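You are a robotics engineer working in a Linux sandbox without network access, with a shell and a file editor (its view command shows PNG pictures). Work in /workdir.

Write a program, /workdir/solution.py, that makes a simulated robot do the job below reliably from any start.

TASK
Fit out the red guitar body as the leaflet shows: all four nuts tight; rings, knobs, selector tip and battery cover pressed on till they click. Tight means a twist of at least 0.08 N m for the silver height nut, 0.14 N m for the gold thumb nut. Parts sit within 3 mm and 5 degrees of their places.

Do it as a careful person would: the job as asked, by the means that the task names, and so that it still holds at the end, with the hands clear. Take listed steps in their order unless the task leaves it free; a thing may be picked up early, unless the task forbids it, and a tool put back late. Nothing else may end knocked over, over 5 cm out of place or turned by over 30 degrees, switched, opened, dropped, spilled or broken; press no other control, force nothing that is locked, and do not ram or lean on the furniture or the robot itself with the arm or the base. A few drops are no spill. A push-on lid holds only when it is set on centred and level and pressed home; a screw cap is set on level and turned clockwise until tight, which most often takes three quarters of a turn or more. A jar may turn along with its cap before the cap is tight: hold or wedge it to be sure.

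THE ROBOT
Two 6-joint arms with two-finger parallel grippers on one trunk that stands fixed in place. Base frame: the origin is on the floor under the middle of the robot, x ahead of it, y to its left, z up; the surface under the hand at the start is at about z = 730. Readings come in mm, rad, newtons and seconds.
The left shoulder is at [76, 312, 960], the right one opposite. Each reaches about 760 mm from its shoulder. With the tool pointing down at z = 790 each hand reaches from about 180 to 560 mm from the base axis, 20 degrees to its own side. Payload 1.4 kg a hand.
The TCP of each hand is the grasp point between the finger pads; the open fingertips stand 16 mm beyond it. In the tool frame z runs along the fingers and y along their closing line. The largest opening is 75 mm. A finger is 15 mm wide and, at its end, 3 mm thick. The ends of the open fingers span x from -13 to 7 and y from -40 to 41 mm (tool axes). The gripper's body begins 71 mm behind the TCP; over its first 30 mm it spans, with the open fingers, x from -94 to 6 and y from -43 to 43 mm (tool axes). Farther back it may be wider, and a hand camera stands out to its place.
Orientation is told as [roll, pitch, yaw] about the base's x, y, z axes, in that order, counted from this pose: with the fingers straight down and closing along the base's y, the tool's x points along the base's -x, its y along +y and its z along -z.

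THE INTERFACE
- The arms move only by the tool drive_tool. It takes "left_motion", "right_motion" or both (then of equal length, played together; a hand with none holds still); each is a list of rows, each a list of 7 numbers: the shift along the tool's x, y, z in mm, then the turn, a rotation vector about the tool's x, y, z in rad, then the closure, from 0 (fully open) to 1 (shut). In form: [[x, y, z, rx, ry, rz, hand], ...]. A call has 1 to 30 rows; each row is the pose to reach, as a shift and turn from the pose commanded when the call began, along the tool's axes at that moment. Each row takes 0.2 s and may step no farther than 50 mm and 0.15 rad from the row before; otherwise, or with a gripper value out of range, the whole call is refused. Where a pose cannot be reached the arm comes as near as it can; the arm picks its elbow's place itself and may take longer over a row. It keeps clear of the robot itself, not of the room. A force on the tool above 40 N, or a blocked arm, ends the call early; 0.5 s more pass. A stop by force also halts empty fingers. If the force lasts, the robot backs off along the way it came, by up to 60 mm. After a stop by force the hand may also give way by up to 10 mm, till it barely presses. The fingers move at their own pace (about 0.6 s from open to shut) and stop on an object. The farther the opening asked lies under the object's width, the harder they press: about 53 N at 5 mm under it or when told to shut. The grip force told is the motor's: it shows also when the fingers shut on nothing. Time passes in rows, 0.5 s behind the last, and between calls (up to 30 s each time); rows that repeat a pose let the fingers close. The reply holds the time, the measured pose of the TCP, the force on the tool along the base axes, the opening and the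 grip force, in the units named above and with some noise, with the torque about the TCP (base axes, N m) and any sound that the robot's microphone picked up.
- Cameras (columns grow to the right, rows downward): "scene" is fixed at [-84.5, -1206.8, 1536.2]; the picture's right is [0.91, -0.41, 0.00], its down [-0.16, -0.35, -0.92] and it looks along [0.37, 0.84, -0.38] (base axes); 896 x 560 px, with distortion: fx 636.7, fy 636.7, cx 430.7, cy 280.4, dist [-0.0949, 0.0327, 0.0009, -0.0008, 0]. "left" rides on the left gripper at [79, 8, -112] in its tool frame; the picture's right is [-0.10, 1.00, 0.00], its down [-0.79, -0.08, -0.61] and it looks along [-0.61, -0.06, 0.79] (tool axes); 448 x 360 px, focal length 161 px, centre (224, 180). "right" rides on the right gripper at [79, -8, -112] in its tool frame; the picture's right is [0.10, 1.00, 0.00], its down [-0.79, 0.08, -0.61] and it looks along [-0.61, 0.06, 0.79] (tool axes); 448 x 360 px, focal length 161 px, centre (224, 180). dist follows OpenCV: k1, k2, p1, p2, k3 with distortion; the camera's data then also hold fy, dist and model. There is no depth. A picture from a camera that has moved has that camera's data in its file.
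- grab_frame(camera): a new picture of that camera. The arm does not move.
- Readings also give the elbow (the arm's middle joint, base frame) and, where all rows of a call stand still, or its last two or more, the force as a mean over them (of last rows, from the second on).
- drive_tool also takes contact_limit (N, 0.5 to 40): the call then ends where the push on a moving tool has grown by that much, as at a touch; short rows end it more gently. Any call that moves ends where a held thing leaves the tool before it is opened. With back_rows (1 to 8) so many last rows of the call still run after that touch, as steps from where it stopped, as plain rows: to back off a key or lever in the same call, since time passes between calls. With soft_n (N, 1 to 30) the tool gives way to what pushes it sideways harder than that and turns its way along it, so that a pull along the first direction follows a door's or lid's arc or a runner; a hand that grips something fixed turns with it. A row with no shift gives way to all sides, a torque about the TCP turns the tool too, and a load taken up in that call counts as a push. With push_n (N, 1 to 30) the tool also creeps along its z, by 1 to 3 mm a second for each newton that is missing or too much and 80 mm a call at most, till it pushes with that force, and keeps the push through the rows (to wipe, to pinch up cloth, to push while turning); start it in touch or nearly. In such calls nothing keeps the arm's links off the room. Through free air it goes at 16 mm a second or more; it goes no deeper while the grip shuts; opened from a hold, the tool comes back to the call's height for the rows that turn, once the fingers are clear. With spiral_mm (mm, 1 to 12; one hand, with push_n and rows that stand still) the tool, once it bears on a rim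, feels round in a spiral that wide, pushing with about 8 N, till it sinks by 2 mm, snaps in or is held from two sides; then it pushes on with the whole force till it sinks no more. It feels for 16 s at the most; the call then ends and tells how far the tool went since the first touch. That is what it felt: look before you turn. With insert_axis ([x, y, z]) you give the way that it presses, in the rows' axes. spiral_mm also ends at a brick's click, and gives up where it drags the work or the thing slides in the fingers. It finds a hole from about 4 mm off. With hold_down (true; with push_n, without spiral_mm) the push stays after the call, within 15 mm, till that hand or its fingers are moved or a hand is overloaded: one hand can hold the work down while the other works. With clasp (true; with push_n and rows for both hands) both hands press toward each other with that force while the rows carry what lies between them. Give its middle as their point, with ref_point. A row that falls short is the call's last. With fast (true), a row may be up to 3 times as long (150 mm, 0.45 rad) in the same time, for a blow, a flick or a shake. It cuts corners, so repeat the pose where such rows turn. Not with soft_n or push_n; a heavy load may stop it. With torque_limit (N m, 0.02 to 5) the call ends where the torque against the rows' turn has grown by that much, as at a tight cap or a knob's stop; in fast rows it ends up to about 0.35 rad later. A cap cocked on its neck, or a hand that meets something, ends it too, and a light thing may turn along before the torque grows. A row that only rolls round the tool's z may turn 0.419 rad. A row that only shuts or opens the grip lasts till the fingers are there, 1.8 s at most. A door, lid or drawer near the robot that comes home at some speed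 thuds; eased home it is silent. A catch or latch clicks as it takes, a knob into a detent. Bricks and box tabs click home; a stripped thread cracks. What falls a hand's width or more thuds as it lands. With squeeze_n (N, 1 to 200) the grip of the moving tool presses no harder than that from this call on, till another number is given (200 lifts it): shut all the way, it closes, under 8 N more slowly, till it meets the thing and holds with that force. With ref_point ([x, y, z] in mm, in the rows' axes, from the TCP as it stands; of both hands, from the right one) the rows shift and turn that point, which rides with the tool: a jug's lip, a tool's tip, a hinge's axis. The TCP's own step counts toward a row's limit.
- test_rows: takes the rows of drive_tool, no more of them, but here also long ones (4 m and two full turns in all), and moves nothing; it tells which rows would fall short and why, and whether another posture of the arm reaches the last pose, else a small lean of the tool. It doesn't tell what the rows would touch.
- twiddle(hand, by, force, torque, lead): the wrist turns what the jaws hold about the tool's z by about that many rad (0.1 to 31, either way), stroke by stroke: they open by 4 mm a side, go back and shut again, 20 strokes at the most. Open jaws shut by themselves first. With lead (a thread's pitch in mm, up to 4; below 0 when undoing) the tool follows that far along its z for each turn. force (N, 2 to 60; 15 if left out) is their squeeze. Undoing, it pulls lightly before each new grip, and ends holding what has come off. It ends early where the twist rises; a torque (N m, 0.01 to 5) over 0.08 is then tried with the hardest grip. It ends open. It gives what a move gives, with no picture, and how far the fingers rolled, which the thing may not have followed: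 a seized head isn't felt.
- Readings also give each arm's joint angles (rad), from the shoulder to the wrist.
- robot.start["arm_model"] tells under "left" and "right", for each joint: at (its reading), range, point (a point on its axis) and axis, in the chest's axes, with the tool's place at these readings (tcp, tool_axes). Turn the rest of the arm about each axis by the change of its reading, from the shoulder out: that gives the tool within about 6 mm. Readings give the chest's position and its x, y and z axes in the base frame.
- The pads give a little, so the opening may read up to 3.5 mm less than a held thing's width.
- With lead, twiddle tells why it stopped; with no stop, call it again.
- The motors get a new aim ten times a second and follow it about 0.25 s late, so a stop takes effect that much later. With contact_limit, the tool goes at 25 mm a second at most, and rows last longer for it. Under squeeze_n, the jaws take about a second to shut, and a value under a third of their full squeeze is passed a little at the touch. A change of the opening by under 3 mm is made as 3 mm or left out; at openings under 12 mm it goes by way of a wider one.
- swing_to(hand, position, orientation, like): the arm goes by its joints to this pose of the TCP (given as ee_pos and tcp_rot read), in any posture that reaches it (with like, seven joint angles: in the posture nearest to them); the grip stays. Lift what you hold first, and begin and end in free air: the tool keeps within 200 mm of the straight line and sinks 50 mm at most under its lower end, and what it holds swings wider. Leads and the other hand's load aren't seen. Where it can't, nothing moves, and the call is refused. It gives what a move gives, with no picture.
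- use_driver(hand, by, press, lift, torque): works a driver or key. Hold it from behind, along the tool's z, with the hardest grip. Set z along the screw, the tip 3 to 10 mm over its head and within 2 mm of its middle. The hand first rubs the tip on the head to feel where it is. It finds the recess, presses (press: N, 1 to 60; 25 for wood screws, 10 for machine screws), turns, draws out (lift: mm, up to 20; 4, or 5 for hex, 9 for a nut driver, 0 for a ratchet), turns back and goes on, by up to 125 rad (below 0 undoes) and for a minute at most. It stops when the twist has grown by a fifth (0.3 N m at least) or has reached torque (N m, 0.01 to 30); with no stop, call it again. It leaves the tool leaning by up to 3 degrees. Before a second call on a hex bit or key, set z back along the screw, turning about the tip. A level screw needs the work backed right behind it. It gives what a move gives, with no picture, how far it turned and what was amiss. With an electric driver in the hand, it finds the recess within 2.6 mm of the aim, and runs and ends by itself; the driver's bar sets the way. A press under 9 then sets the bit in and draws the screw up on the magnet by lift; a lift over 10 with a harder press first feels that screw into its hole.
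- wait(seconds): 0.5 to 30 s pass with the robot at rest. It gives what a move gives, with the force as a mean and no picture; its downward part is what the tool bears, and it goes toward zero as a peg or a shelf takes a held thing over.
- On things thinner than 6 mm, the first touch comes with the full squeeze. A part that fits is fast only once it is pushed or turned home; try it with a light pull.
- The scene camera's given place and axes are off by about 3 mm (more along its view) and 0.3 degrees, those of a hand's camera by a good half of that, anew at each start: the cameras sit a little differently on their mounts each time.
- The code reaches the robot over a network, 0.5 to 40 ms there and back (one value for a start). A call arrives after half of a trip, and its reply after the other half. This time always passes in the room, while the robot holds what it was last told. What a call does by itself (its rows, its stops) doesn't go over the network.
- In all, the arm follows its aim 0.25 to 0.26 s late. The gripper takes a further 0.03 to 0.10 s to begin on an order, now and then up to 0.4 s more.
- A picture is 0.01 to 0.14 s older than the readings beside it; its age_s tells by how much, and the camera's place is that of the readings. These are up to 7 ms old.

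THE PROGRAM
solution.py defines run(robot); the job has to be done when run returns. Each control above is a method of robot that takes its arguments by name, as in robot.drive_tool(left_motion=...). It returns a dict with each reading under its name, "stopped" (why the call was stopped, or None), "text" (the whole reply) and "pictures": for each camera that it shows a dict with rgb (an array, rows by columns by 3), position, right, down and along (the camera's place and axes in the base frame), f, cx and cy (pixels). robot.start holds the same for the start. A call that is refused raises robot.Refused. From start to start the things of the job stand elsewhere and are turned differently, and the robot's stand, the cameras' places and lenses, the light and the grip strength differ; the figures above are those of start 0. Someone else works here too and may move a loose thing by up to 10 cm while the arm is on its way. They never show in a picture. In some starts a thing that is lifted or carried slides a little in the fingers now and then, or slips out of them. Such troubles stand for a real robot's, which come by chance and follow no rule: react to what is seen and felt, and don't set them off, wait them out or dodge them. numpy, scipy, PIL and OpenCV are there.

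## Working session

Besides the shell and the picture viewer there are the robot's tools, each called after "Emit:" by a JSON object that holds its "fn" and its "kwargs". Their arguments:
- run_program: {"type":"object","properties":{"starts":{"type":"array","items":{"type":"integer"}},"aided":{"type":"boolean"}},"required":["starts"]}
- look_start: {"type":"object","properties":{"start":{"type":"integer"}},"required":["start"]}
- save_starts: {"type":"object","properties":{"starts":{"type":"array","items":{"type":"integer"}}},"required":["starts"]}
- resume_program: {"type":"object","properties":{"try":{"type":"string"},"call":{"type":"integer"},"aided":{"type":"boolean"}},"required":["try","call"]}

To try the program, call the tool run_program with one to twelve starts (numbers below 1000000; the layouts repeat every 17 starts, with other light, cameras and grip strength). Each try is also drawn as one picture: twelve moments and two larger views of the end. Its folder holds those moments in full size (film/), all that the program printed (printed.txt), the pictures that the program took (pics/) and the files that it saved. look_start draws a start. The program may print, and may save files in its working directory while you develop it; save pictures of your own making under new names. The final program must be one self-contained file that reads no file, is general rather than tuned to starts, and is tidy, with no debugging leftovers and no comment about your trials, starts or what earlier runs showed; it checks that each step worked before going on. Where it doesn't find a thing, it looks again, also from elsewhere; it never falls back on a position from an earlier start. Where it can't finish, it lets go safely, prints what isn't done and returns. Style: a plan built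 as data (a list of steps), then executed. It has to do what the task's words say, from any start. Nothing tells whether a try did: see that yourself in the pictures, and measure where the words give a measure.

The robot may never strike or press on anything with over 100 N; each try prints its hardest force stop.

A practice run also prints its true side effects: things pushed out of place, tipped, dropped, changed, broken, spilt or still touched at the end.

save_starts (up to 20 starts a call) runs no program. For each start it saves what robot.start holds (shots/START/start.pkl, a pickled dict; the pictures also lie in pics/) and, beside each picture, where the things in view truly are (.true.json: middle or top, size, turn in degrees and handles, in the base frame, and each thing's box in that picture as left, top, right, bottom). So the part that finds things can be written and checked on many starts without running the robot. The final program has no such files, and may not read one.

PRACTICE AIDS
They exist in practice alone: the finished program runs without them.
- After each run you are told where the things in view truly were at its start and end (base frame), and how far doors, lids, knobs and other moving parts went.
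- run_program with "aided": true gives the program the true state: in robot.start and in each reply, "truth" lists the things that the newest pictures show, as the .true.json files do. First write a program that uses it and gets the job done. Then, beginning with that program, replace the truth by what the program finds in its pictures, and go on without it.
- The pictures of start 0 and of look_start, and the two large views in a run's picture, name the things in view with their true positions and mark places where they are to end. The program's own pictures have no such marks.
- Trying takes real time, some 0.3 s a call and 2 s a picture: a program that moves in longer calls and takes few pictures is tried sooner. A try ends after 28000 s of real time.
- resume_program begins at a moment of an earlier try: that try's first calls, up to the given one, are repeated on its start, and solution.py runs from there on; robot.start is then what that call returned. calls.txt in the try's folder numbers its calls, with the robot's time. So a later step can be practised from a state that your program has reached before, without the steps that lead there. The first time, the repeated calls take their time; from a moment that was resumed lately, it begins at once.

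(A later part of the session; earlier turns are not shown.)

Emit:
{"fn": "run_program", "kwargs": {"starts": [1000,1001,1002,1003,1004,1005,1006,1007,1008,1009,1010,1011], "aided": false}}

```text
start 1000: the program ran to its end; ended at 3244 s after 1435 calls; force stops 0; side effects: none; picture: runs/039_start1000/film.png
truly, at the start (base frame, mm): black guitar pickup middle [396.0, 324.0, 755.0], turned 105.0 degrees; silver guitar pickup middle [490.0, 232.0, 755.0], turned -47.0 degrees; silver guitar bridge middle [287.0, 203.0, 747.0], turned -173.0 degrees; gold tailpiece middle [445.0, 148.0, 748.0], turned 85.0 degrees; silver control plate middle [374.0, -318.0, 758.0], turned -28.0 degrees; pickup selector middle [285.0, -347.0, 763.0], turned 62.0 degrees; blue preamp battery middle [620.0, -443.0, 744.0], turned -89.0 degrees; cream pickup ring middle [496.0, 319.0, 746.0], turned 89.0 degrees; cream pickup ring middle [608.0, 315.0, 746.0], turned 127.0 degrees; silver height nut middle [290.0, 331.0, 746.0], turned 71.0 degrees; gold thumb nut middle [573.0, 161.0, 748.0], turned 176.0 degrees; gold thumb nut middle [270.0, 290.0, 740.0], turned -93.0 degrees; black control knob middle [606.0, -327.0, 750.0], turned 9.0 degrees; black control knob middle [476.0, -273.0, 750.0], turned -167.0 degrees; orange selector tip middle [425.0, -444.0, 748.0], turned -117.0 degrees; black battery cover middle [311.0, -451.0, 751.0], turned -9.0 degrees
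truly, at the end (base frame, mm): black guitar pickup middle [465.0, -104.0, 777.0], turned 89.0 degrees; silver guitar pickup middle [466.0, -28.0, 777.0], turned -91.0 degrees; silver guitar bridge middle [466.0, 24.0, 793.0], turned -91.0 degrees; gold tailpiece middle [468.0, 71.0, 787.0], turned 89.0 degrees; silver control plate middle [383.0, 37.0, 780.0], turned -91.0 degrees; pickup selector middle [386.0, -122.0, 783.0], turned 94.0 degrees; blue preamp battery middle [554.0, 31.0, 764.0], turned -92.0 degrees; cream pickup ring middle [465.0, -104.0, 782.0], turned 89.0 degrees; cream pickup ring middle [466.0, -28.0, 782.0], turned 89.0 degrees; silver height nut middle [504.0, 23.0, 784.0], turned -105.0 degrees; gold thumb nut middle [508.0, 70.0, 800.0], turned 136.0 degrees; silver height nut middle [430.0, 23.0, 784.0], turned 95.0 degrees; gold thumb nut middle [426.0, 70.0, 800.0], turned -58.0 degrees; black control knob middle [383.0, 65.0, 793.0], turned 66.0 degrees; black battery cover middle [555.0, 31.0, 783.0], turned 89.0 degrees
The guitar is fitted out.

start 1001: the program ran to its end; ended at 3230 s after 1455 calls; force stops 0; side effects: none; picture: runs/039_start1001/film.png
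truly, at the start (base frame, mm): black guitar pickup middle [413.0, 433.0, 749.0], turned 88.0 degrees; silver guitar pickup middle [511.0, 363.0, 755.0], turned -161.0 degrees; silver guitar bridge middle [559.0, 268.0, 747.0], turned -109.0 degrees; gold tailpiece middle [486.0, 222.0, 748.0], turned -90.0 degrees; silver control plate middle [593.0, -334.0, 758.0], turned 159.0 degrees; pickup selector middle [382.0, -360.0, 763.0], turned 2.0 degrees; blue preamp battery middle [398.0, -233.0, 750.0], turned -2.0 degrees; cream pickup ring middle [656.0, 381.0, 744.0], turned -179.0 degrees; cream pickup ring middle [422.0, 336.0, 746.0], turned 6.0 degrees; silver height nut middle [354.0, 248.0, 746.0], turned 131.0 degrees; gold thumb nut middle [353.0, 330.0, 748.0], turned 56.0 degrees; silver height nut middle [394.0, 254.0, 746.0], turned 175.0 degrees; gold thumb nut middle [352.0, 401.0, 748.0], turned 110.0 degrees; black control knob middle [340.0, -97.0, 750.0], turned -42.0 degrees; black control knob middle [467.0, -299.0, 750.0], turned 119.0 degrees; orange selector tip middle [432.0, -339.0, 748.0], turned 100.0 degrees
truly, at the end (base frame, mm): black guitar pickup middle [515.0, -53.0, 777.0], turned -90.0 degrees; silver guitar pickup middle [515.0, 23.0, 777.0], turned -89.0 degrees; silver guitar bridge middle [514.0, 74.0, 793.0], turned -90.0 degrees; gold tailpiece middle [514.0, 120.0, 787.0], turned -90.0 degrees; silver control plate middle [431.0, 86.0, 780.0], turned -90.0 degrees; pickup selector middle [437.0, -72.0, 783.0], turned -113.0 degrees; blue preamp battery middle [602.0, 84.0, 764.0], turned -90.0 degrees; cream pickup ring middle [515.0, 23.0, 782.0], turned 91.0 degrees; cream pickup ring middle [515.0, -53.0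, 782.0], turned 90.0 degrees; silver height nut middle [552.0, 74.0, 784.0], turned 125.0 degrees; gold thumb nut middle [474.0, 121.0, 800.0], turned -10.0 degrees; gold thumb nut middle [556.0, 121.0, 800.0], turned 39.0 degrees; black control knob middle [431.0, 58.0, 793.0], turned -29.0 degrees; black control knob middle [431.0, 114.0, 793.0], turned -99.0 degrees; black battery cover middle [603.0, 83.0, 783.0], turned 90.0 degrees
The guitar is fitted out.

start 1002: the program ran to its end; ended at 3385 s after 1551 calls; force stops 0; side effects: none; picture: runs/039_start1002/film.png
truly, at the start (base frame, mm): black guitar pickup middle [414.0, 262.0, 755.0], turned -58.0 degrees; silver guitar pickup middle [436.0, 195.0, 755.0], turned -90.0 degrees; silver guitar bridge middle [549.0, 120.0, 747.0], turned -90.0 degrees; gold tailpiece middle [436.0, 122.0, 748.0], turned -90.0 degrees; silver control plate middle [506.0, -478.0, 758.0], turned -61.0 degrees; pickup selector middle [411.0, -570.0, 746.0], turned -59.0 degrees; blue preamp battery middle [525.0, -355.0, 750.0], turned 22.0 degrees; cream pickup ring middle [605.0, 330.0, 742.0], turned 78.0 degrees; cream pickup ring middle [598.0, 200.0, 746.0], turned -24.0 degrees; silver height nut middle [280.0, 334.0, 734.0], turned 75.0 degrees; gold thumb nut middle [346.0, 218.0, 748.0], turned -21.0 degrees; silver height nut middle [286.0, 115.0, 746.0], turned -169.0 degrees; gold thumb nut middle [284.0, -79.0, 748.0], turned 118.0 degrees; black control knob middle [425.0, -315.0, 750.0], turned -141.0 degrees; black control knob middle [269.0, -418.0, 738.0], turned 18.0 degrees; orange selector tip middle [469.0, -547.0, 736.0], turned -68.0 degrees
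truly, at the end (base frame, mm): black guitar pickup middle [465.0, -154.0, 777.0], turned 90.0 degrees; silver guitar pickup middle [465.0, -78.0, 777.0], turned -89.0 degrees; silver guitar bridge middle [464.0, -26.0, 793.0], turned -89.0 degrees; gold tailpiece middle [464.0, 21.0, 787.0], turned -90.0 degrees; silver control plate middle [380.0, -11.0, 780.0], turned -90.0 degrees; pickup selector middle [387.0, -173.0, 783.0], turned 50.0 degrees; blue preamp battery middle [551.0, -18.0, 764.0], turned -90.0 degrees; cream pickup ring middle [465.0, -78.0, 782.0], turned 91.0 degrees; cream pickup ring middle [465.0, -154.0, 782.0], turned -90.0 degrees; silver height nut middle [502.0, -27.0, 784.0], turned -113.0 degrees; gold thumb nut middle [505.0, 20.0, 800.0], turned 153.0 degrees; gold thumb nut middle [423.0, 20.0, 800.0], turned 107.0 degrees; black control knob middle [380.0, 17.0, 793.0], turned -87.0 degrees; black control knob middle [381.0, -39.0, 793.0], turned 162.0 degrees; orange selector tip middle [387.0, -173.0, 801.0], turned 159.0 degrees; black battery cover middle [552.0, -17.0, 783.0], turned 90.0 degrees
The guitar is fitted out.

start 1003: the program ran to its end; ended at 2881 s after 1324 calls; force stops 0; side effects: none; picture: runs/039_start1003/film.png
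truly, at the start (base frame, mm): black guitar pickup middle [332.0, 353.0, 755.0], turned -177.0 degrees; silver guitar pickup middle [409.0, 438.0, 743.0], turned 92.0 degrees; silver guitar bridge middle [599.0, 220.0, 747.0], turned -90.0 degrees; gold tailpiece middle [346.0, -18.0, 748.0], turned -7.0 degrees; silver control plate middle [375.0, -382.0, 758.0], turned 134.0 degrees; pickup selector middle [353.0, -203.0, 763.0], turned -30.0 degrees; blue preamp battery middle [486.0, -418.0, 750.0], turned -76.0 degrees; cream pickup ring middle [628.0, 413.0, 746.0], turned 149.0 degrees; cream pickup ring middle [658.0, 287.0, 747.0], turned 76.0 degrees; silver height nut middle [518.0, 433.0, 734.0], turned 175.0 degrees; gold thumb nut middle [522.0, 346.0, 748.0], turned -32.0 degrees; silver height nut middle [387.0, 263.0, 746.0], turned -177.0 degrees; gold thumb nut middle [351.0, 221.0, 748.0], turned 82.0 degrees; black control knob middle [541.0, -206.0, 750.0], turned 105.0 degrees; black control knob middle [637.0, -293.0, 750.0], turned -141.0 degrees; orange selector tip middle [439.0, -293.0, 748.0], turned 162.0 degrees
truly, at the end (base frame, mm): black guitar pickup middle [516.0, -55.0, 777.0], turned 89.0 degrees; silver guitar pickup middle [516.0, 22.0, 777.0], turned 90.0 degrees; silver guitar bridge middle [517.0, 72.0, 793.0], turned -91.0 degrees; gold tailpiece middle [517.0, 120.0, 787.0], turned 89.0 degrees; blue preamp battery middle [604.0, 80.0, 764.0], turned -91.0 degrees; cream pickup ring middle [517.0, 21.0, 782.0], turned 90.0 degrees; cream pickup ring middle [516.0, -55.0, 782.0], turned 89.0 degrees; silver height nut middle [554.0, 72.0, 784.0], turned 159.0 degrees; gold thumb nut middle [558.0, 119.0, 800.0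], turned -78.0 degrees; black battery cover middle [605.0, 80.0, 783.0], turned 89.0 degrees
The guitar is fitted out.

start 1004: the program ran to its end; ended at 2993 s after 1371 calls; force stops 1, the hardest at 40 N; side effects: guitar nut0 on the floor; picture: runs/039_start1004/film.png
truly, at the start (base frame, mm): black guitar pickup middle [387.0, 88.0, 755.0], turned -69.0 degrees; silver guitar pickup middle [536.0, 245.0, 755.0], turned -90.0 degrees; silver guitar bridge middle [472.0, 364.0, 747.0], turned -13.0 degrees; gold tailpiece middle [467.0, 236.0, 748.0], turned -173.0 degrees; silver control plate middle [650.0, -394.0, 758.0], turned 47.0 degrees; pickup selector middle [724.0, -306.0, 751.0], turned 132.0 degrees; blue preamp battery middle [564.0, -319.0, 750.0], turned -15.0 degrees; cream pickup ring middle [716.0, 362.0, 743.0], turned 112.0 degrees; cream pickup ring middle [649.0, 245.0, 746.0], turned -90.0 degrees; silver height nut middle [619.0, 326.0, 746.0], turned 2.0 degrees; gold thumb nut middle [371.0, 172.0, 741.0], turned -163.0 degrees; silver height nut middle [371.0, 250.0, 734.0], turned -74.0 degrees; gold thumb nut middle [403.0, 323.0, 748.0], turned -104.0 degrees; black control knob middle [396.0, -443.0, 750.0], turned 161.0 degrees; black control knob middle [400.0, -129.0, 750.0], turned 28.0 degrees; orange selector tip middle [349.0, -351.0, 736.0], turned 113.0 degrees
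truly, at the end (base frame, mm): black guitar pickup middle [387.0, 88.0, 755.0], turned -69.0 degrees; silver guitar pickup middle [536.0, 245.0, 755.0], turned -90.0 degrees; silver guitar bridge middle [567.0, 18.0, 793.0], turned -92.0 degrees; gold tailpiece middle [566.0, 65.0, 787.0], turned -91.0 degrees; silver control plate middle [650.0, -394.0, 758.0], turned 47.0 degrees; pickup selector middle [724.0, -306.0, 751.0], turned 132.0 degrees; blue preamp battery middle [564.0, -319.0, 750.0], turned -15.0 degrees; cream pickup ring middle [716.0, 362.0, 743.0], turned 112.0 degrees; cream pickup ring middle [649.0, 245.0, 746.0], turned -90.0 degrees; silver height nut middle [603.0, 18.0, 784.0], turned 6.0 degrees; silver height nut middle [529.0, 18.0, 784.0], turned 19.0 degrees; gold thumb nut middle [608.0, 65.0, 800.0], turned -159.0 degrees; black control knob middle [396.0, -443.0, 750.0], turned 161.0 degrees; black control knob middle [400.0, -129.0, 750.0], turned 28.0 degrees; orange selector tip middle [349.0, -351.0, 736.0], turned 113.0 degrees; black battery cover middle [512.0, -446.0, 751.0], turned 126.0 degrees
Stopped: at step 3 of the leaflet, no way was found to take the thumb nut.
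Not done: thumb nut, silver pickup, black pickup, ring, ring, battery, selector, control plate, battery cover, selector tip, knob, knob

start 1005: the program ran to its end; ended at 3431 s after 1558 calls; force stops 0; side effects: none; picture: runs/039_start1005/film.png
truly, at the start (base frame, mm): black guitar pickup middle [544.0, 452.0, 755.0], turned 59.0 degrees; silver guitar pickup middle [455.0, 427.0, 755.0], turned -26.0 degrees; silver guitar bridge middle [677.0, 251.0, 747.0], turned -69.0 degrees; gold tailpiece middle [536.0, 272.0, 748.0], turned -90.0 degrees; silver control plate middle [713.0, -279.0, 755.0], turned -177.0 degrees; pickup selector middle [516.0, -334.0, 763.0], turned 160.0 degrees; blue preamp battery middle [371.0, -173.0, 746.0], turned -112.0 degrees; cream pickup ring middle [644.0, 447.0, 746.0], turned -153.0 degrees; cream pickup ring middle [604.0, 339.0, 746.0], turned -103.0 degrees; silver height nut middle [359.0, 433.0, 734.0], turned 29.0 degrees; gold thumb nut middle [368.0, 176.0, 740.0], turned 86.0 degrees; silver height nut middle [453.0, 307.0, 746.0], turned -113.0 degrees; gold thumb nut middle [366.0, 339.0, 740.0], turned -86.0 degrees; black control knob middle [402.0, 113.0, 750.0], turned 131.0 degrees; black control knob middle [547.0, -238.0, 750.0], turned -28.0 degrees; orange selector tip middle [430.0, -206.0, 748.0], turned 58.0 degrees
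truly, at the end (base frame, mm): silver guitar pickup middle [568.0, 68.0, 777.0], turned -91.0 degrees; silver guitar bridge middle [569.0, 120.0, 793.0], turned -90.0 degrees; gold tailpiece middle [569.0, 167.0, 787.0], turned -92.0 degrees; silver control plate middle [485.0, 137.0, 780.0], turned -91.0 degrees; cream pickup ring middle [568.0, 69.0, 782.0], turned -91.0 degrees; silver height nut middle [532.0, 120.0, 784.0], turned 110.0 degrees; gold thumb nut middle [529.0, 167.0, 800.0], turned -46.0 degrees; silver height nut middle [606.0, 119.0, 784.0], turned -131.0 degrees; gold thumb nut middle [611.0, 166.0, 800.0], turned -36.0 degrees; black control knob middle [485.0, 109.0, 793.0], turned -26.0 degrees; black control knob middle [486.0, 165.0, 793.0], turned -161.0 degrees; black battery cover middle [657.0, 127.0, 783.0], turned 89.0 degrees
The guitar is fitted out.

start 1006: the program ran to its end; ended at 3641 s after 1595 calls; force stops 0; side effects: none; picture: runs/039_start1006/film.png
truly, at the start (base frame, mm): black guitar pickup middle [508.0, 421.0, 754.0], turned 25.0 degrees; silver guitar pickup middle [495.0, 287.0, 755.0], turned 169.0 degrees; silver guitar bridge middle [599.0, 220.0, 747.0], turned -90.0 degrees; gold tailpiece middle [332.0, 183.0, 748.0], turned -161.0 degrees; silver control plate middle [680.0, -289.0, 754.0], turned -25.0 degrees; pickup selector middle [554.0, -284.0, 763.0], turned 1.0 degrees; blue preamp battery middle [617.0, -225.0, 750.0], turned -49.0 degrees; cream pickup ring middle [668.0, 384.0, 745.0], turned -115.0 degrees; cream pickup ring middle [599.0, 295.0, 746.0], turned -90.0 degrees; silver height nut middle [383.0, 403.0, 746.0], turned -70.0 degrees; gold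 thumb nut middle [314.0, 267.0, 740.0], turned -84.0 degrees; silver height nut middle [368.0, 296.0, 746.0], turned 31.0 degrees; gold thumb nut middle [435.0, 240.0, 748.0], turned 96.0 degrees; black control knob middle [499.0, -212.0, 750.0], turned -70.0 degrees; black control knob middle [339.0, -291.0, 750.0], turned -179.0 degrees; orange selector tip middle [604.0, -388.0, 748.0], turned -28.0 degrees
truly, at the end (base frame, mm): black guitar pickup middle [515.0, -55.0, 777.0], turned 88.0 degrees; silver guitar pickup middle [518.0, 21.0, 777.0], turned 89.0 degrees; silver guitar bridge middle [519.0, 72.0, 793.0], turned -91.0 degrees; gold tailpiece middle [520.0, 119.0, 787.0], turned -93.0 degrees; silver control plate middle [436.0, 90.0, 780.0], turned -92.0 degrees; pickup selector middle [437.0, -71.0, 783.0], turned 31.0 degrees; blue preamp battery middle [608.0, 78.0, 764.0], turned -92.0 degrees; cream pickup ring middle [518.0, 21.0, 782.0], turned -91.0 degrees; cream pickup ring middle [516.0, -55.0, 782.0], turned -92.0 degrees; silver height nut middle [556.0, 71.0, 784.0], turned 16.0 degrees; gold thumb nut middle [562.0, 118.0, 800.0], turned -48.0 degrees; silver height nut middle [482.0, 73.0, 784.0], turned -144.0 degrees; gold thumb nut middle [480.0, 120.0, 800.0], turned -150.0 degrees; black control knob middle [436.0, 62.0, 793.0], turned 122.0 degrees; black control knob middle [437.0, 118.0, 793.0], turned 92.0 degrees; orange selector tip middle [437.0, -71.0, 801.0], turned 53.0 degrees
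The guitar is fitted out.

start 1007: the program ran to its end; ended at 1385 s after 656 calls; force stops 0; side effects: none; picture: runs/039_start1007/film.png
truly, at the start (base frame, mm): black guitar pickup middle [531.0, 351.0, 755.0], turned -18.0 degrees; silver guitar pickup middle [536.0, 245.0, 755.0], turned -90.0 degrees; gold tailpiece middle [536.0, 172.0, 748.0], turned -90.0 degrees; silver control plate middle [518.0, -421.0, 758.0], turned 91.0 degrees; pickup selector middle [494.0, -277.0, 763.0], turned 73.0 degrees; blue preamp battery middle [363.0, -38.0, 738.0], turned -81.0 degrees; cream pickup ring middle [630.0, 362.0, 746.0], turned 49.0 degrees; cream pickup ring middle [653.0, 174.0, 746.0], turned -115.0 degrees; silver height nut middle [362.0, 246.0, 734.0], turned 109.0 degrees; gold thumb nut middle [388.0, 72.0, 748.0], turned -131.0 degrees; silver height nut middle [410.0, 248.0, 746.0], turned -166.0 degrees; gold thumb nut middle [403.0, 330.0, 748.0], turned 64.0 degrees; black control knob middle [737.0, -301.0, 740.0], turned -79.0 degrees; black control knob middle [549.0, -260.0, 750.0], turned -167.0 degrees; orange selector tip middle [421.0, -251.0, 748.0], turned 177.0 degrees; black battery cover middle [659.0, -345.0, 751.0], turned 96.0 degrees
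truly, at the end (base frame, mm): black guitar pickup middle [531.0, 351.0, 755.0], turned -18.0 degrees; gold tailpiece middle [570.0, 71.0, 787.0], turned -91.0 degrees; silver control plate middle [518.0, -421.0, 758.0], turned 91.0 degrees; pickup selector middle [494.0, -277.0, 763.0], turned 73.0 degrees; blue preamp battery middle [363.0, -38.0, 738.0], turned -81.0 degrees; cream pickup ring middle [630.0, 362.0, 746.0], turned 49.0 degrees; cream pickup ring middle [653.0, 174.0, 746.0], turned -115.0 degrees; silver height nut middle [531.0, 24.0, 784.0], turned -50.0 degrees; gold thumb nut middle [388.0, 72.0, 748.0], turned -131.0 degrees; silver height nut middle [605.0, 23.0, 784.0], turned 172.0 degrees; gold thumb nut middle [403.0, 330.0, 748.0], turned 64.0 degrees; black control knob middle [737.0, -301.0, 740.0], turned -79.0 degrees; black control knob middle [549.0, -260.0, 750.0], turned -167.0 degrees; orange selector tip middle [421.0, -251.0, 748.0], turned 177.0 degrees; black battery cover middle [659.0, -345.0, 751.0], turned 96.0 degrees
Stopped: at step 3 of the leaflet, there is no room to take the bridge.
Not done: bridge, thumb nut, thumb nut, silver pickup, black pickup, ring, ring, battery, selector, control plate, battery cover, selector tip, knob, knob

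start 1008: the program ran to its end; ended at 2483 s after 1133 calls; force stops 0; side effects: none; picture: runs/039_start1008/film.png
truly, at the start (base frame, mm): black guitar pickup middle [455.0, 432.0, 751.0], turned 158.0 degrees; silver guitar pickup middle [562.0, 293.0, 755.0], turned -88.0 degrees; silver guitar bridge middle [599.0, 220.0, 747.0], turned -90.0 degrees; gold tailpiece middle [420.0, 211.0, 748.0], turned 71.0 degrees; silver control plate middle [639.0, -251.0, 758.0], turned 17.0 degrees; pickup selector middle [627.0, -418.0, 763.0], turned -157.0 degrees; blue preamp battery middle [373.0, -375.0, 750.0], turned 53.0 degrees; cream pickup ring middle [605.0, 425.0, 743.0], turned -82.0 degrees; cream pickup ring middle [678.0, 293.0, 747.0], turned -61.0 degrees; silver height nut middle [395.0, 269.0, 746.0], turned -89.0 degrees; gold thumb nut middle [311.0, 209.0, 736.0], turned -11.0 degrees; silver height nut middle [347.0, 280.0, 746.0], turned -33.0 degrees; gold thumb nut middle [313.0, 353.0, 740.0], turned -74.0 degrees; black control knob middle [428.0, -230.0, 750.0], turned -136.0 degrees; black control knob middle [437.0, -330.0, 750.0], turned -24.0 degrees; orange selector tip middle [482.0, -375.0, 748.0], turned 75.0 degrees
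truly, at the end (base frame, mm): black guitar pickup middle [455.0, 432.0, 751.0], turned 158.0 degrees; silver guitar pickup middle [562.0, 293.0, 755.0], turned -88.0 degrees; silver guitar bridge middle [520.0, 70.0, 793.0], turned -92.0 degrees; gold tailpiece middle [520.0, 118.0, 787.0], turned 89.0 degrees; silver control plate middle [639.0, -251.0, 758.0], turned 17.0 degrees; pickup selector middle [627.0, -418.0, 763.0], turned -157.0 degrees; blue preamp battery middle [373.0, -375.0, 750.0], turned 53.0 degrees; cream pickup ring middle [605.0, 425.0, 743.0], turned -82.0 degrees; cream pickup ring middle [678.0, 293.0, 747.0], turned -61.0 degrees; silver height nut middle [482.0, 71.0, 784.0], turned 38.0 degrees; gold thumb nut middle [561.0, 116.0, 800.0], turned -67.0 degrees; silver height nut middle [556.0, 70.0, 784.0], turned -47.0 degrees; gold thumb nut middle [313.0, 353.0, 740.0], turned -74.0 degrees; black control knob middle [428.0, -230.0, 750.0], turned -136.0 degrees; black control knob middle [437.0, -330.0, 750.0], turned -24.0 degrees; orange selector tip middle [482.0, -375.0, 748.0], turned 75.0 degrees
Stopped: at step 3 of the leaflet, no way was found to take the thumb nut.
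Not done: thumb nut, silver pickup, black pickup, ring, ring, battery, selector, control plate, battery cover, selector tip, knob, knob

start 1009: the program ran to its end; ended at 3301 s after 1491 calls; force stops 0; side effects: none; picture: runs/039_start1009/film.png
truly, at the start (base frame, mm): black guitar pickup middle [483.0, 253.0, 755.0], turned 89.0 degrees; silver guitar pickup middle [364.0, 387.0, 749.0], turned -80.0 degrees; silver guitar bridge middle [471.0, 330.0, 747.0], turned 55.0 degrees; gold tailpiece middle [319.0, -93.0, 745.0], turned 162.0 degrees; silver control plate middle [675.0, -368.0, 754.0], turned -167.0 degrees; pickup selector middle [467.0, -364.0, 763.0], turned 36.0 degrees; blue preamp battery middle [544.0, -354.0, 750.0], turned 104.0 degrees; cream pickup ring middle [671.0, 342.0, 743.0], turned 69.0 degrees; cream pickup ring middle [642.0, 240.0, 746.0], turned -115.0 degrees; silver height nut middle [409.0, 147.0, 746.0], turned -85.0 degrees; gold thumb nut middle [352.0, 110.0, 748.0], turned -155.0 degrees; silver height nut middle [345.0, 318.0, 746.0], turned -169.0 degrees; gold thumb nut middle [344.0, 274.0, 748.0], turned -50.0 degrees; black control knob middle [413.0, -271.0, 750.0], turned 20.0 degrees; black control knob middle [622.0, -263.0, 750.0], turned 67.0 degrees; orange selector tip middle [467.0, -435.0, 748.0], turned 89.0 degrees
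truly, at the end (base frame, mm): black guitar pickup middle [515.0, -104.0, 777.0], turned -90.0 degrees; silver guitar pickup middle [515.0, -27.0, 777.0], turned -89.0 degrees; silver guitar bridge middle [515.0, 25.0, 793.0], turned 90.0 degrees; gold tailpiece middle [514.0, 71.0, 787.0], turned 89.0 degrees; silver control plate middle [431.0, 36.0, 780.0], turned -90.0 degrees; pickup selector middle [437.0, -121.0, 783.0], turned -133.0 degrees; blue preamp battery middle [603.0, 32.0, 764.0], turned -90.0 degrees; cream pickup ring middle [516.0, -103.0, 782.0], turned -90.0 degrees; cream pickup ring middle [515.0, -27.0, 782.0], turned -89.0 degrees; silver height nut middle [478.0, 24.0, 784.0], turned -89.0 degrees; gold thumb nut middle [556.0, 71.0, 800.0], turned 178.0 degrees; silver height nut middle [552.0, 24.0, 784.0], turned 138.0 degrees; gold thumb nut middle [474.0, 71.0, 800.0], turned 12.0 degrees; black control knob middle [431.0, 8.0, 793.0], turned 99.0 degrees; orange selector tip middle [437.0, -121.0, 801.0], turned 173.0 degrees; black battery cover middle [603.0, 33.0, 783.0], turned -91.0 degrees
The guitar is fitted out.

start 1010: the program ran to its end; ended at 2396 s after 1104 calls; force stops 0; side effects: none; picture: runs/039_start1010/film.png
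truly, at the start (base frame, mm): black guitar pickup middle [554.0, 408.0, 755.0], turned -173.0 degrees; silver guitar pickup middle [462.0, 446.0, 749.0], turned 90.0 degrees; silver guitar bridge middle [411.0, 151.0, 747.0], turned 175.0 degrees; gold tailpiece middle [371.0, 245.0, 736.0], turned 0.0 degrees; silver control plate middle [483.0, -438.0, 754.0], turned 42.0 degrees; pickup selector middle [584.0, -324.0, 763.0], turned -161.0 degrees; blue preamp battery middle [421.0, -239.0, 750.0], turned 176.0 degrees; cream pickup ring middle [630.0, 412.0, 746.0], turned -159.0 degrees; cream pickup ring middle [701.0, 289.0, 747.0], turned 75.0 degrees; gold thumb nut middle [588.0, 220.0, 748.0], turned -108.0 degrees; silver height nut middle [420.0, 304.0, 746.0], turned -147.0 degrees; gold thumb nut middle [366.0, 337.0, 740.0], turned -81.0 degrees; black control knob middle [722.0, -257.0, 740.0], turned -104.0 degrees; black control knob middle [534.0, -345.0, 750.0], turned 89.0 degrees; orange selector tip middle [406.0, -184.0, 748.0], turned 63.0 degrees; black battery cover middle [445.0, -327.0, 751.0], turned -179.0 degrees
truly, at the end (base frame, mm): black guitar pickup middle [556.0, 408.0, 755.0], turned -173.0 degrees; silver guitar pickup middle [462.0, 446.0, 749.0], turned 90.0 degrees; silver guitar bridge middle [413.0, 151.0, 747.0], turned 175.0 degrees; gold tailpiece middle [373.0, 273.0, 736.0], turned 0.0 degrees; silver control plate middle [483.0, -438.0, 754.0], turned 42.0 degrees; pickup selector middle [584.0, -324.0, 763.0], turned -161.0 degrees; blue preamp battery middle [421.0, -239.0, 750.0], turned 176.0 degrees; cream pickup ring middle [632.0, 412.0, 746.0], turned -160.0 degrees; cream pickup ring middle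 [701.0, 289.0, 747.0], turned 75.0 degrees; silver height nut middle [533.0, 70.0, 784.0], turned 130.0 degrees; gold thumb nut middle [590.0, 220.0, 748.0], turned -108.0 degrees; silver height nut middle [607.0, 69.0, 784.0], turned -170.0 degrees; gold thumb nut middle [366.0, 339.0, 740.0], turned -84.0 degrees; black control knob middle [722.0, -257.0, 740.0], turned -104.0 degrees; black control knob middle [534.0, -345.0, 750.0], turned 89.0 degrees; orange selector tip middle [406.0, -184.0, 748.0], turned 63.0 degrees
Stopped: at step 2 of the leaflet, no way was found to take the tailpiece.
Not done: tailpiece, bridge, thumb nut, thumb nut, silver pickup, black pickup, ring, ring, battery, selector, control plate, battery cover, selector tip, knob, knob

start 1011: the program ran to its end; ended at 3368 s after 1529 calls; force stops 0; side effects: none; picture: runs/039_start1011/film.png
truly, at the start (base frame, mm): black guitar pickup middle [520.0, 480.0, 751.0], turned 122.0 degrees; silver guitar pickup middle [536.0, 345.0, 755.0], turned -90.0 degrees; silver guitar bridge middle [649.0, 270.0, 747.0], turned -90.0 degrees; gold tailpiece middle [441.0, 244.0, 748.0], turned -86.0 degrees; silver control plate middle [687.0, -295.0, 758.0], turned -122.0 degrees; pickup selector middle [399.0, -171.0, 763.0], turned -154.0 degrees; blue preamp battery middle [394.0, -302.0, 750.0], turned -24.0 degrees; cream pickup ring middle [682.0, 462.0, 746.0], turned -57.0 degrees; cream pickup ring middle [436.0, 399.0, 746.0], turned -8.0 degrees; silver height nut middle [441.0, 285.0, 746.0], turned -158.0 degrees; gold thumb nut middle [369.0, 331.0, 736.0], turned 30.0 degrees; silver height nut middle [374.0, 443.0, 740.0], turned 30.0 degrees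; gold thumb nut middle [362.0, 214.0, 736.0], turned 178.0 degrees; black control knob middle [469.0, -355.0, 750.0], turned 3.0 degrees; black control knob middle [730.0, -198.0, 738.0], turned -89.0 degrees; orange selector tip middle [568.0, -284.0, 748.0], turned 152.0 degrees
truly, at the end (base frame, mm): black guitar pickup middle [565.0, -3.0, 777.0], turned 90.0 degrees; silver guitar pickup middle [565.0, 74.0, 777.0], turned -90.0 degrees; silver guitar bridge middle [565.0, 124.0, 793.0], turned -89.0 degrees; gold tailpiece middle [564.0, 171.0, 787.0], turned -91.0 degrees; silver control plate middle [481.0, 137.0, 780.0], turned -90.0 degrees; pickup selector middle [486.0, -22.0, 783.0], turned -135.0 degrees; cream pickup ring middle [565.0, 73.0, 782.0], turned -91.0 degrees; cream pickup ring middle [565.0, -3.0, 782.0], turned -90.0 degrees; silver height nut middle [528.0, 124.0, 784.0], turned -175.0 degrees; gold thumb nut middle [606.0, 171.0, 800.0], turned -12.0 degrees; silver height nut middle [602.0, 124.0, 784.0], turned 120.0 degrees; gold thumb nut middle [524.0, 171.0, 800.0], turned -151.0 degrees; black control knob middle [481.0, 109.0, 793.0], turned 53.0 degrees; black control knob middle [481.0, 165.0, 793.0], turned -178.0 degrees; orange selector tip middle [486.0, -22.0, 801.0], turned -106.0 degrees; black battery cover middle [653.0, 133.0, 783.0], turned -90.0 degrees
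The guitar is fitted out.
```

```bash
cd /workdir; ls runs/039_start1008; ls runs/039_start1008/pics | wc -l; ls runs/039_start1008/pics | tail -4; tail -5 runs/039_start1008/calls.txt | cut -c1-250; cat runs/039_start1008/pics/$(ls runs/039_start1008/pics | grep json | tail -1) | head -c 600; for s in 1004 1008 1010; do echo; grep -n -i "stop\|heard\|thud" runs/039_start$s/calls.txt | cut -c1-200 | head -10; done
```

```text
calls.txt
film
film.png
pics
printed.txt
solution.py
326
989_left.json
989_left.png
998_left.json
998_left.png
1129 2474.9 s grab_frame
1130 2480.3 s drive_tool
1131 2481.0 s swing_to
1132 2482.4 s drive_tool
1133 2483.1 s swing_to
{"position": [467.2, 157.6, 933.5], "right": [0.4171, 0.9086, 0.016], "down": [0.4572, -0.2251, 0.8604], "along": [0.7855, -0.3516, -0.5093], "f": 161.4, "cx": 224.0, "cy": 180.0, "age_s": 0.049}
```

```bash
cd /workdir && for L in 9 5 1; do for f in runs/03[4567]_start*/say.txt; do n=${f#*start}; n=${n%%/*}; if [ $((n%17)) = $L ]; then echo "L$L ${f:5:12} $(awk '/^[a-z]/{if(n)printf "%s:%d/%d/%d ",n,p,s,t; n=$1; p=s=t=0} /width/{p++} /slide by/{s++} /TROUBLE/{t++}' $f | cut -c1-120)"; fi; done; done
```

```text
L9 035_start196 body:0/0/0 height:1/0/0 height:1/0/0 tailpiece:1/0/0 bridge:1/0/0 thumb:1/0/0 thumb:3/0/0 silver:2/0/1 black:1/0/0 ring:
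L9 036_start213 body:0/0/0 height:1/0/0 height:2/0/0 tailpiece:1/0/0 bridge:1/0/0 thumb:3/0/0 thumb:1/0/0 silver:1/0/0 black:1/0/0 ring:
L9 037_start230 body:0/0/0 height:1/0/0 height:1/0/0 tailpiece:1/0/0 bridge:1/0/0 thumb:1/0/0 thumb:3/0/0 silver:1/0/0 black:1/0/0 ring:
L5 034_start175 body:0/0/0 height:1/0/0 height:2/0/1 tailpiece:1/0/0 bridge:1/0/0 thumb:1/0/0 thumb:3/0/2 silver:1/0/0 black:2/0/0 ring:
L5 035_start192 body:0/0/0 height:1/0/0 height:1/0/0 tailpiece:1/0/0 bridge:1/0/0 thumb:1/0/0 thumb:2/0/0 silver:1/0/0 black:2/0/0 ring:
L5 036_start209 body:0/0/0 height:1/0/0 height:3/0/0 tailpiece:1/0/0 bridge:1/0/0 thumb:1/0/0 thumb:2/0/1 silver:1/0/0 black:2/0/0 ring:
L5 037_start226 body:0/0/0 height:1/0/0 height:1/0/0 tailpiece:1/0/0 bridge:1/0/0 thumb:1/0/0 thumb:2/0/1 silver:1/0/0 black:2/0/0 ring:
L1 034_start171 body:0/0/0 height:1/0/0 height:1/0/0 tailpiece:2/0/1 bridge:1/0/0 thumb:1/0/0 thumb:2/0/0 silver:1/0/0 black:1/0/0 ring:
L1 035_start188 body:0/0/0 height:1/0/0 height:1/0/0 tailpiece:1/0/0 bridge:1/0/0 thumb:1/0/0 thumb:2/0/0 silver:1/0/0 black:1/0/0 ring:
L1 036_start205 body:0/0/0 height:1/0/0 height:1/0/0 tailpiece:1/0/0 bridge:1/0/0 thumb:1/0/0 thumb:2/0/0 silver:2/0/1 black:1/0/0 ring:
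L1 037_start222 body:0/0/0 height:1/0/0 height:1/0/0 tailpiece:1/0/0 bridge:1/0/0 thumb:1/0/0 thumb:2/0/0 silver:1/0/0 black:1/0/0 ring:
```

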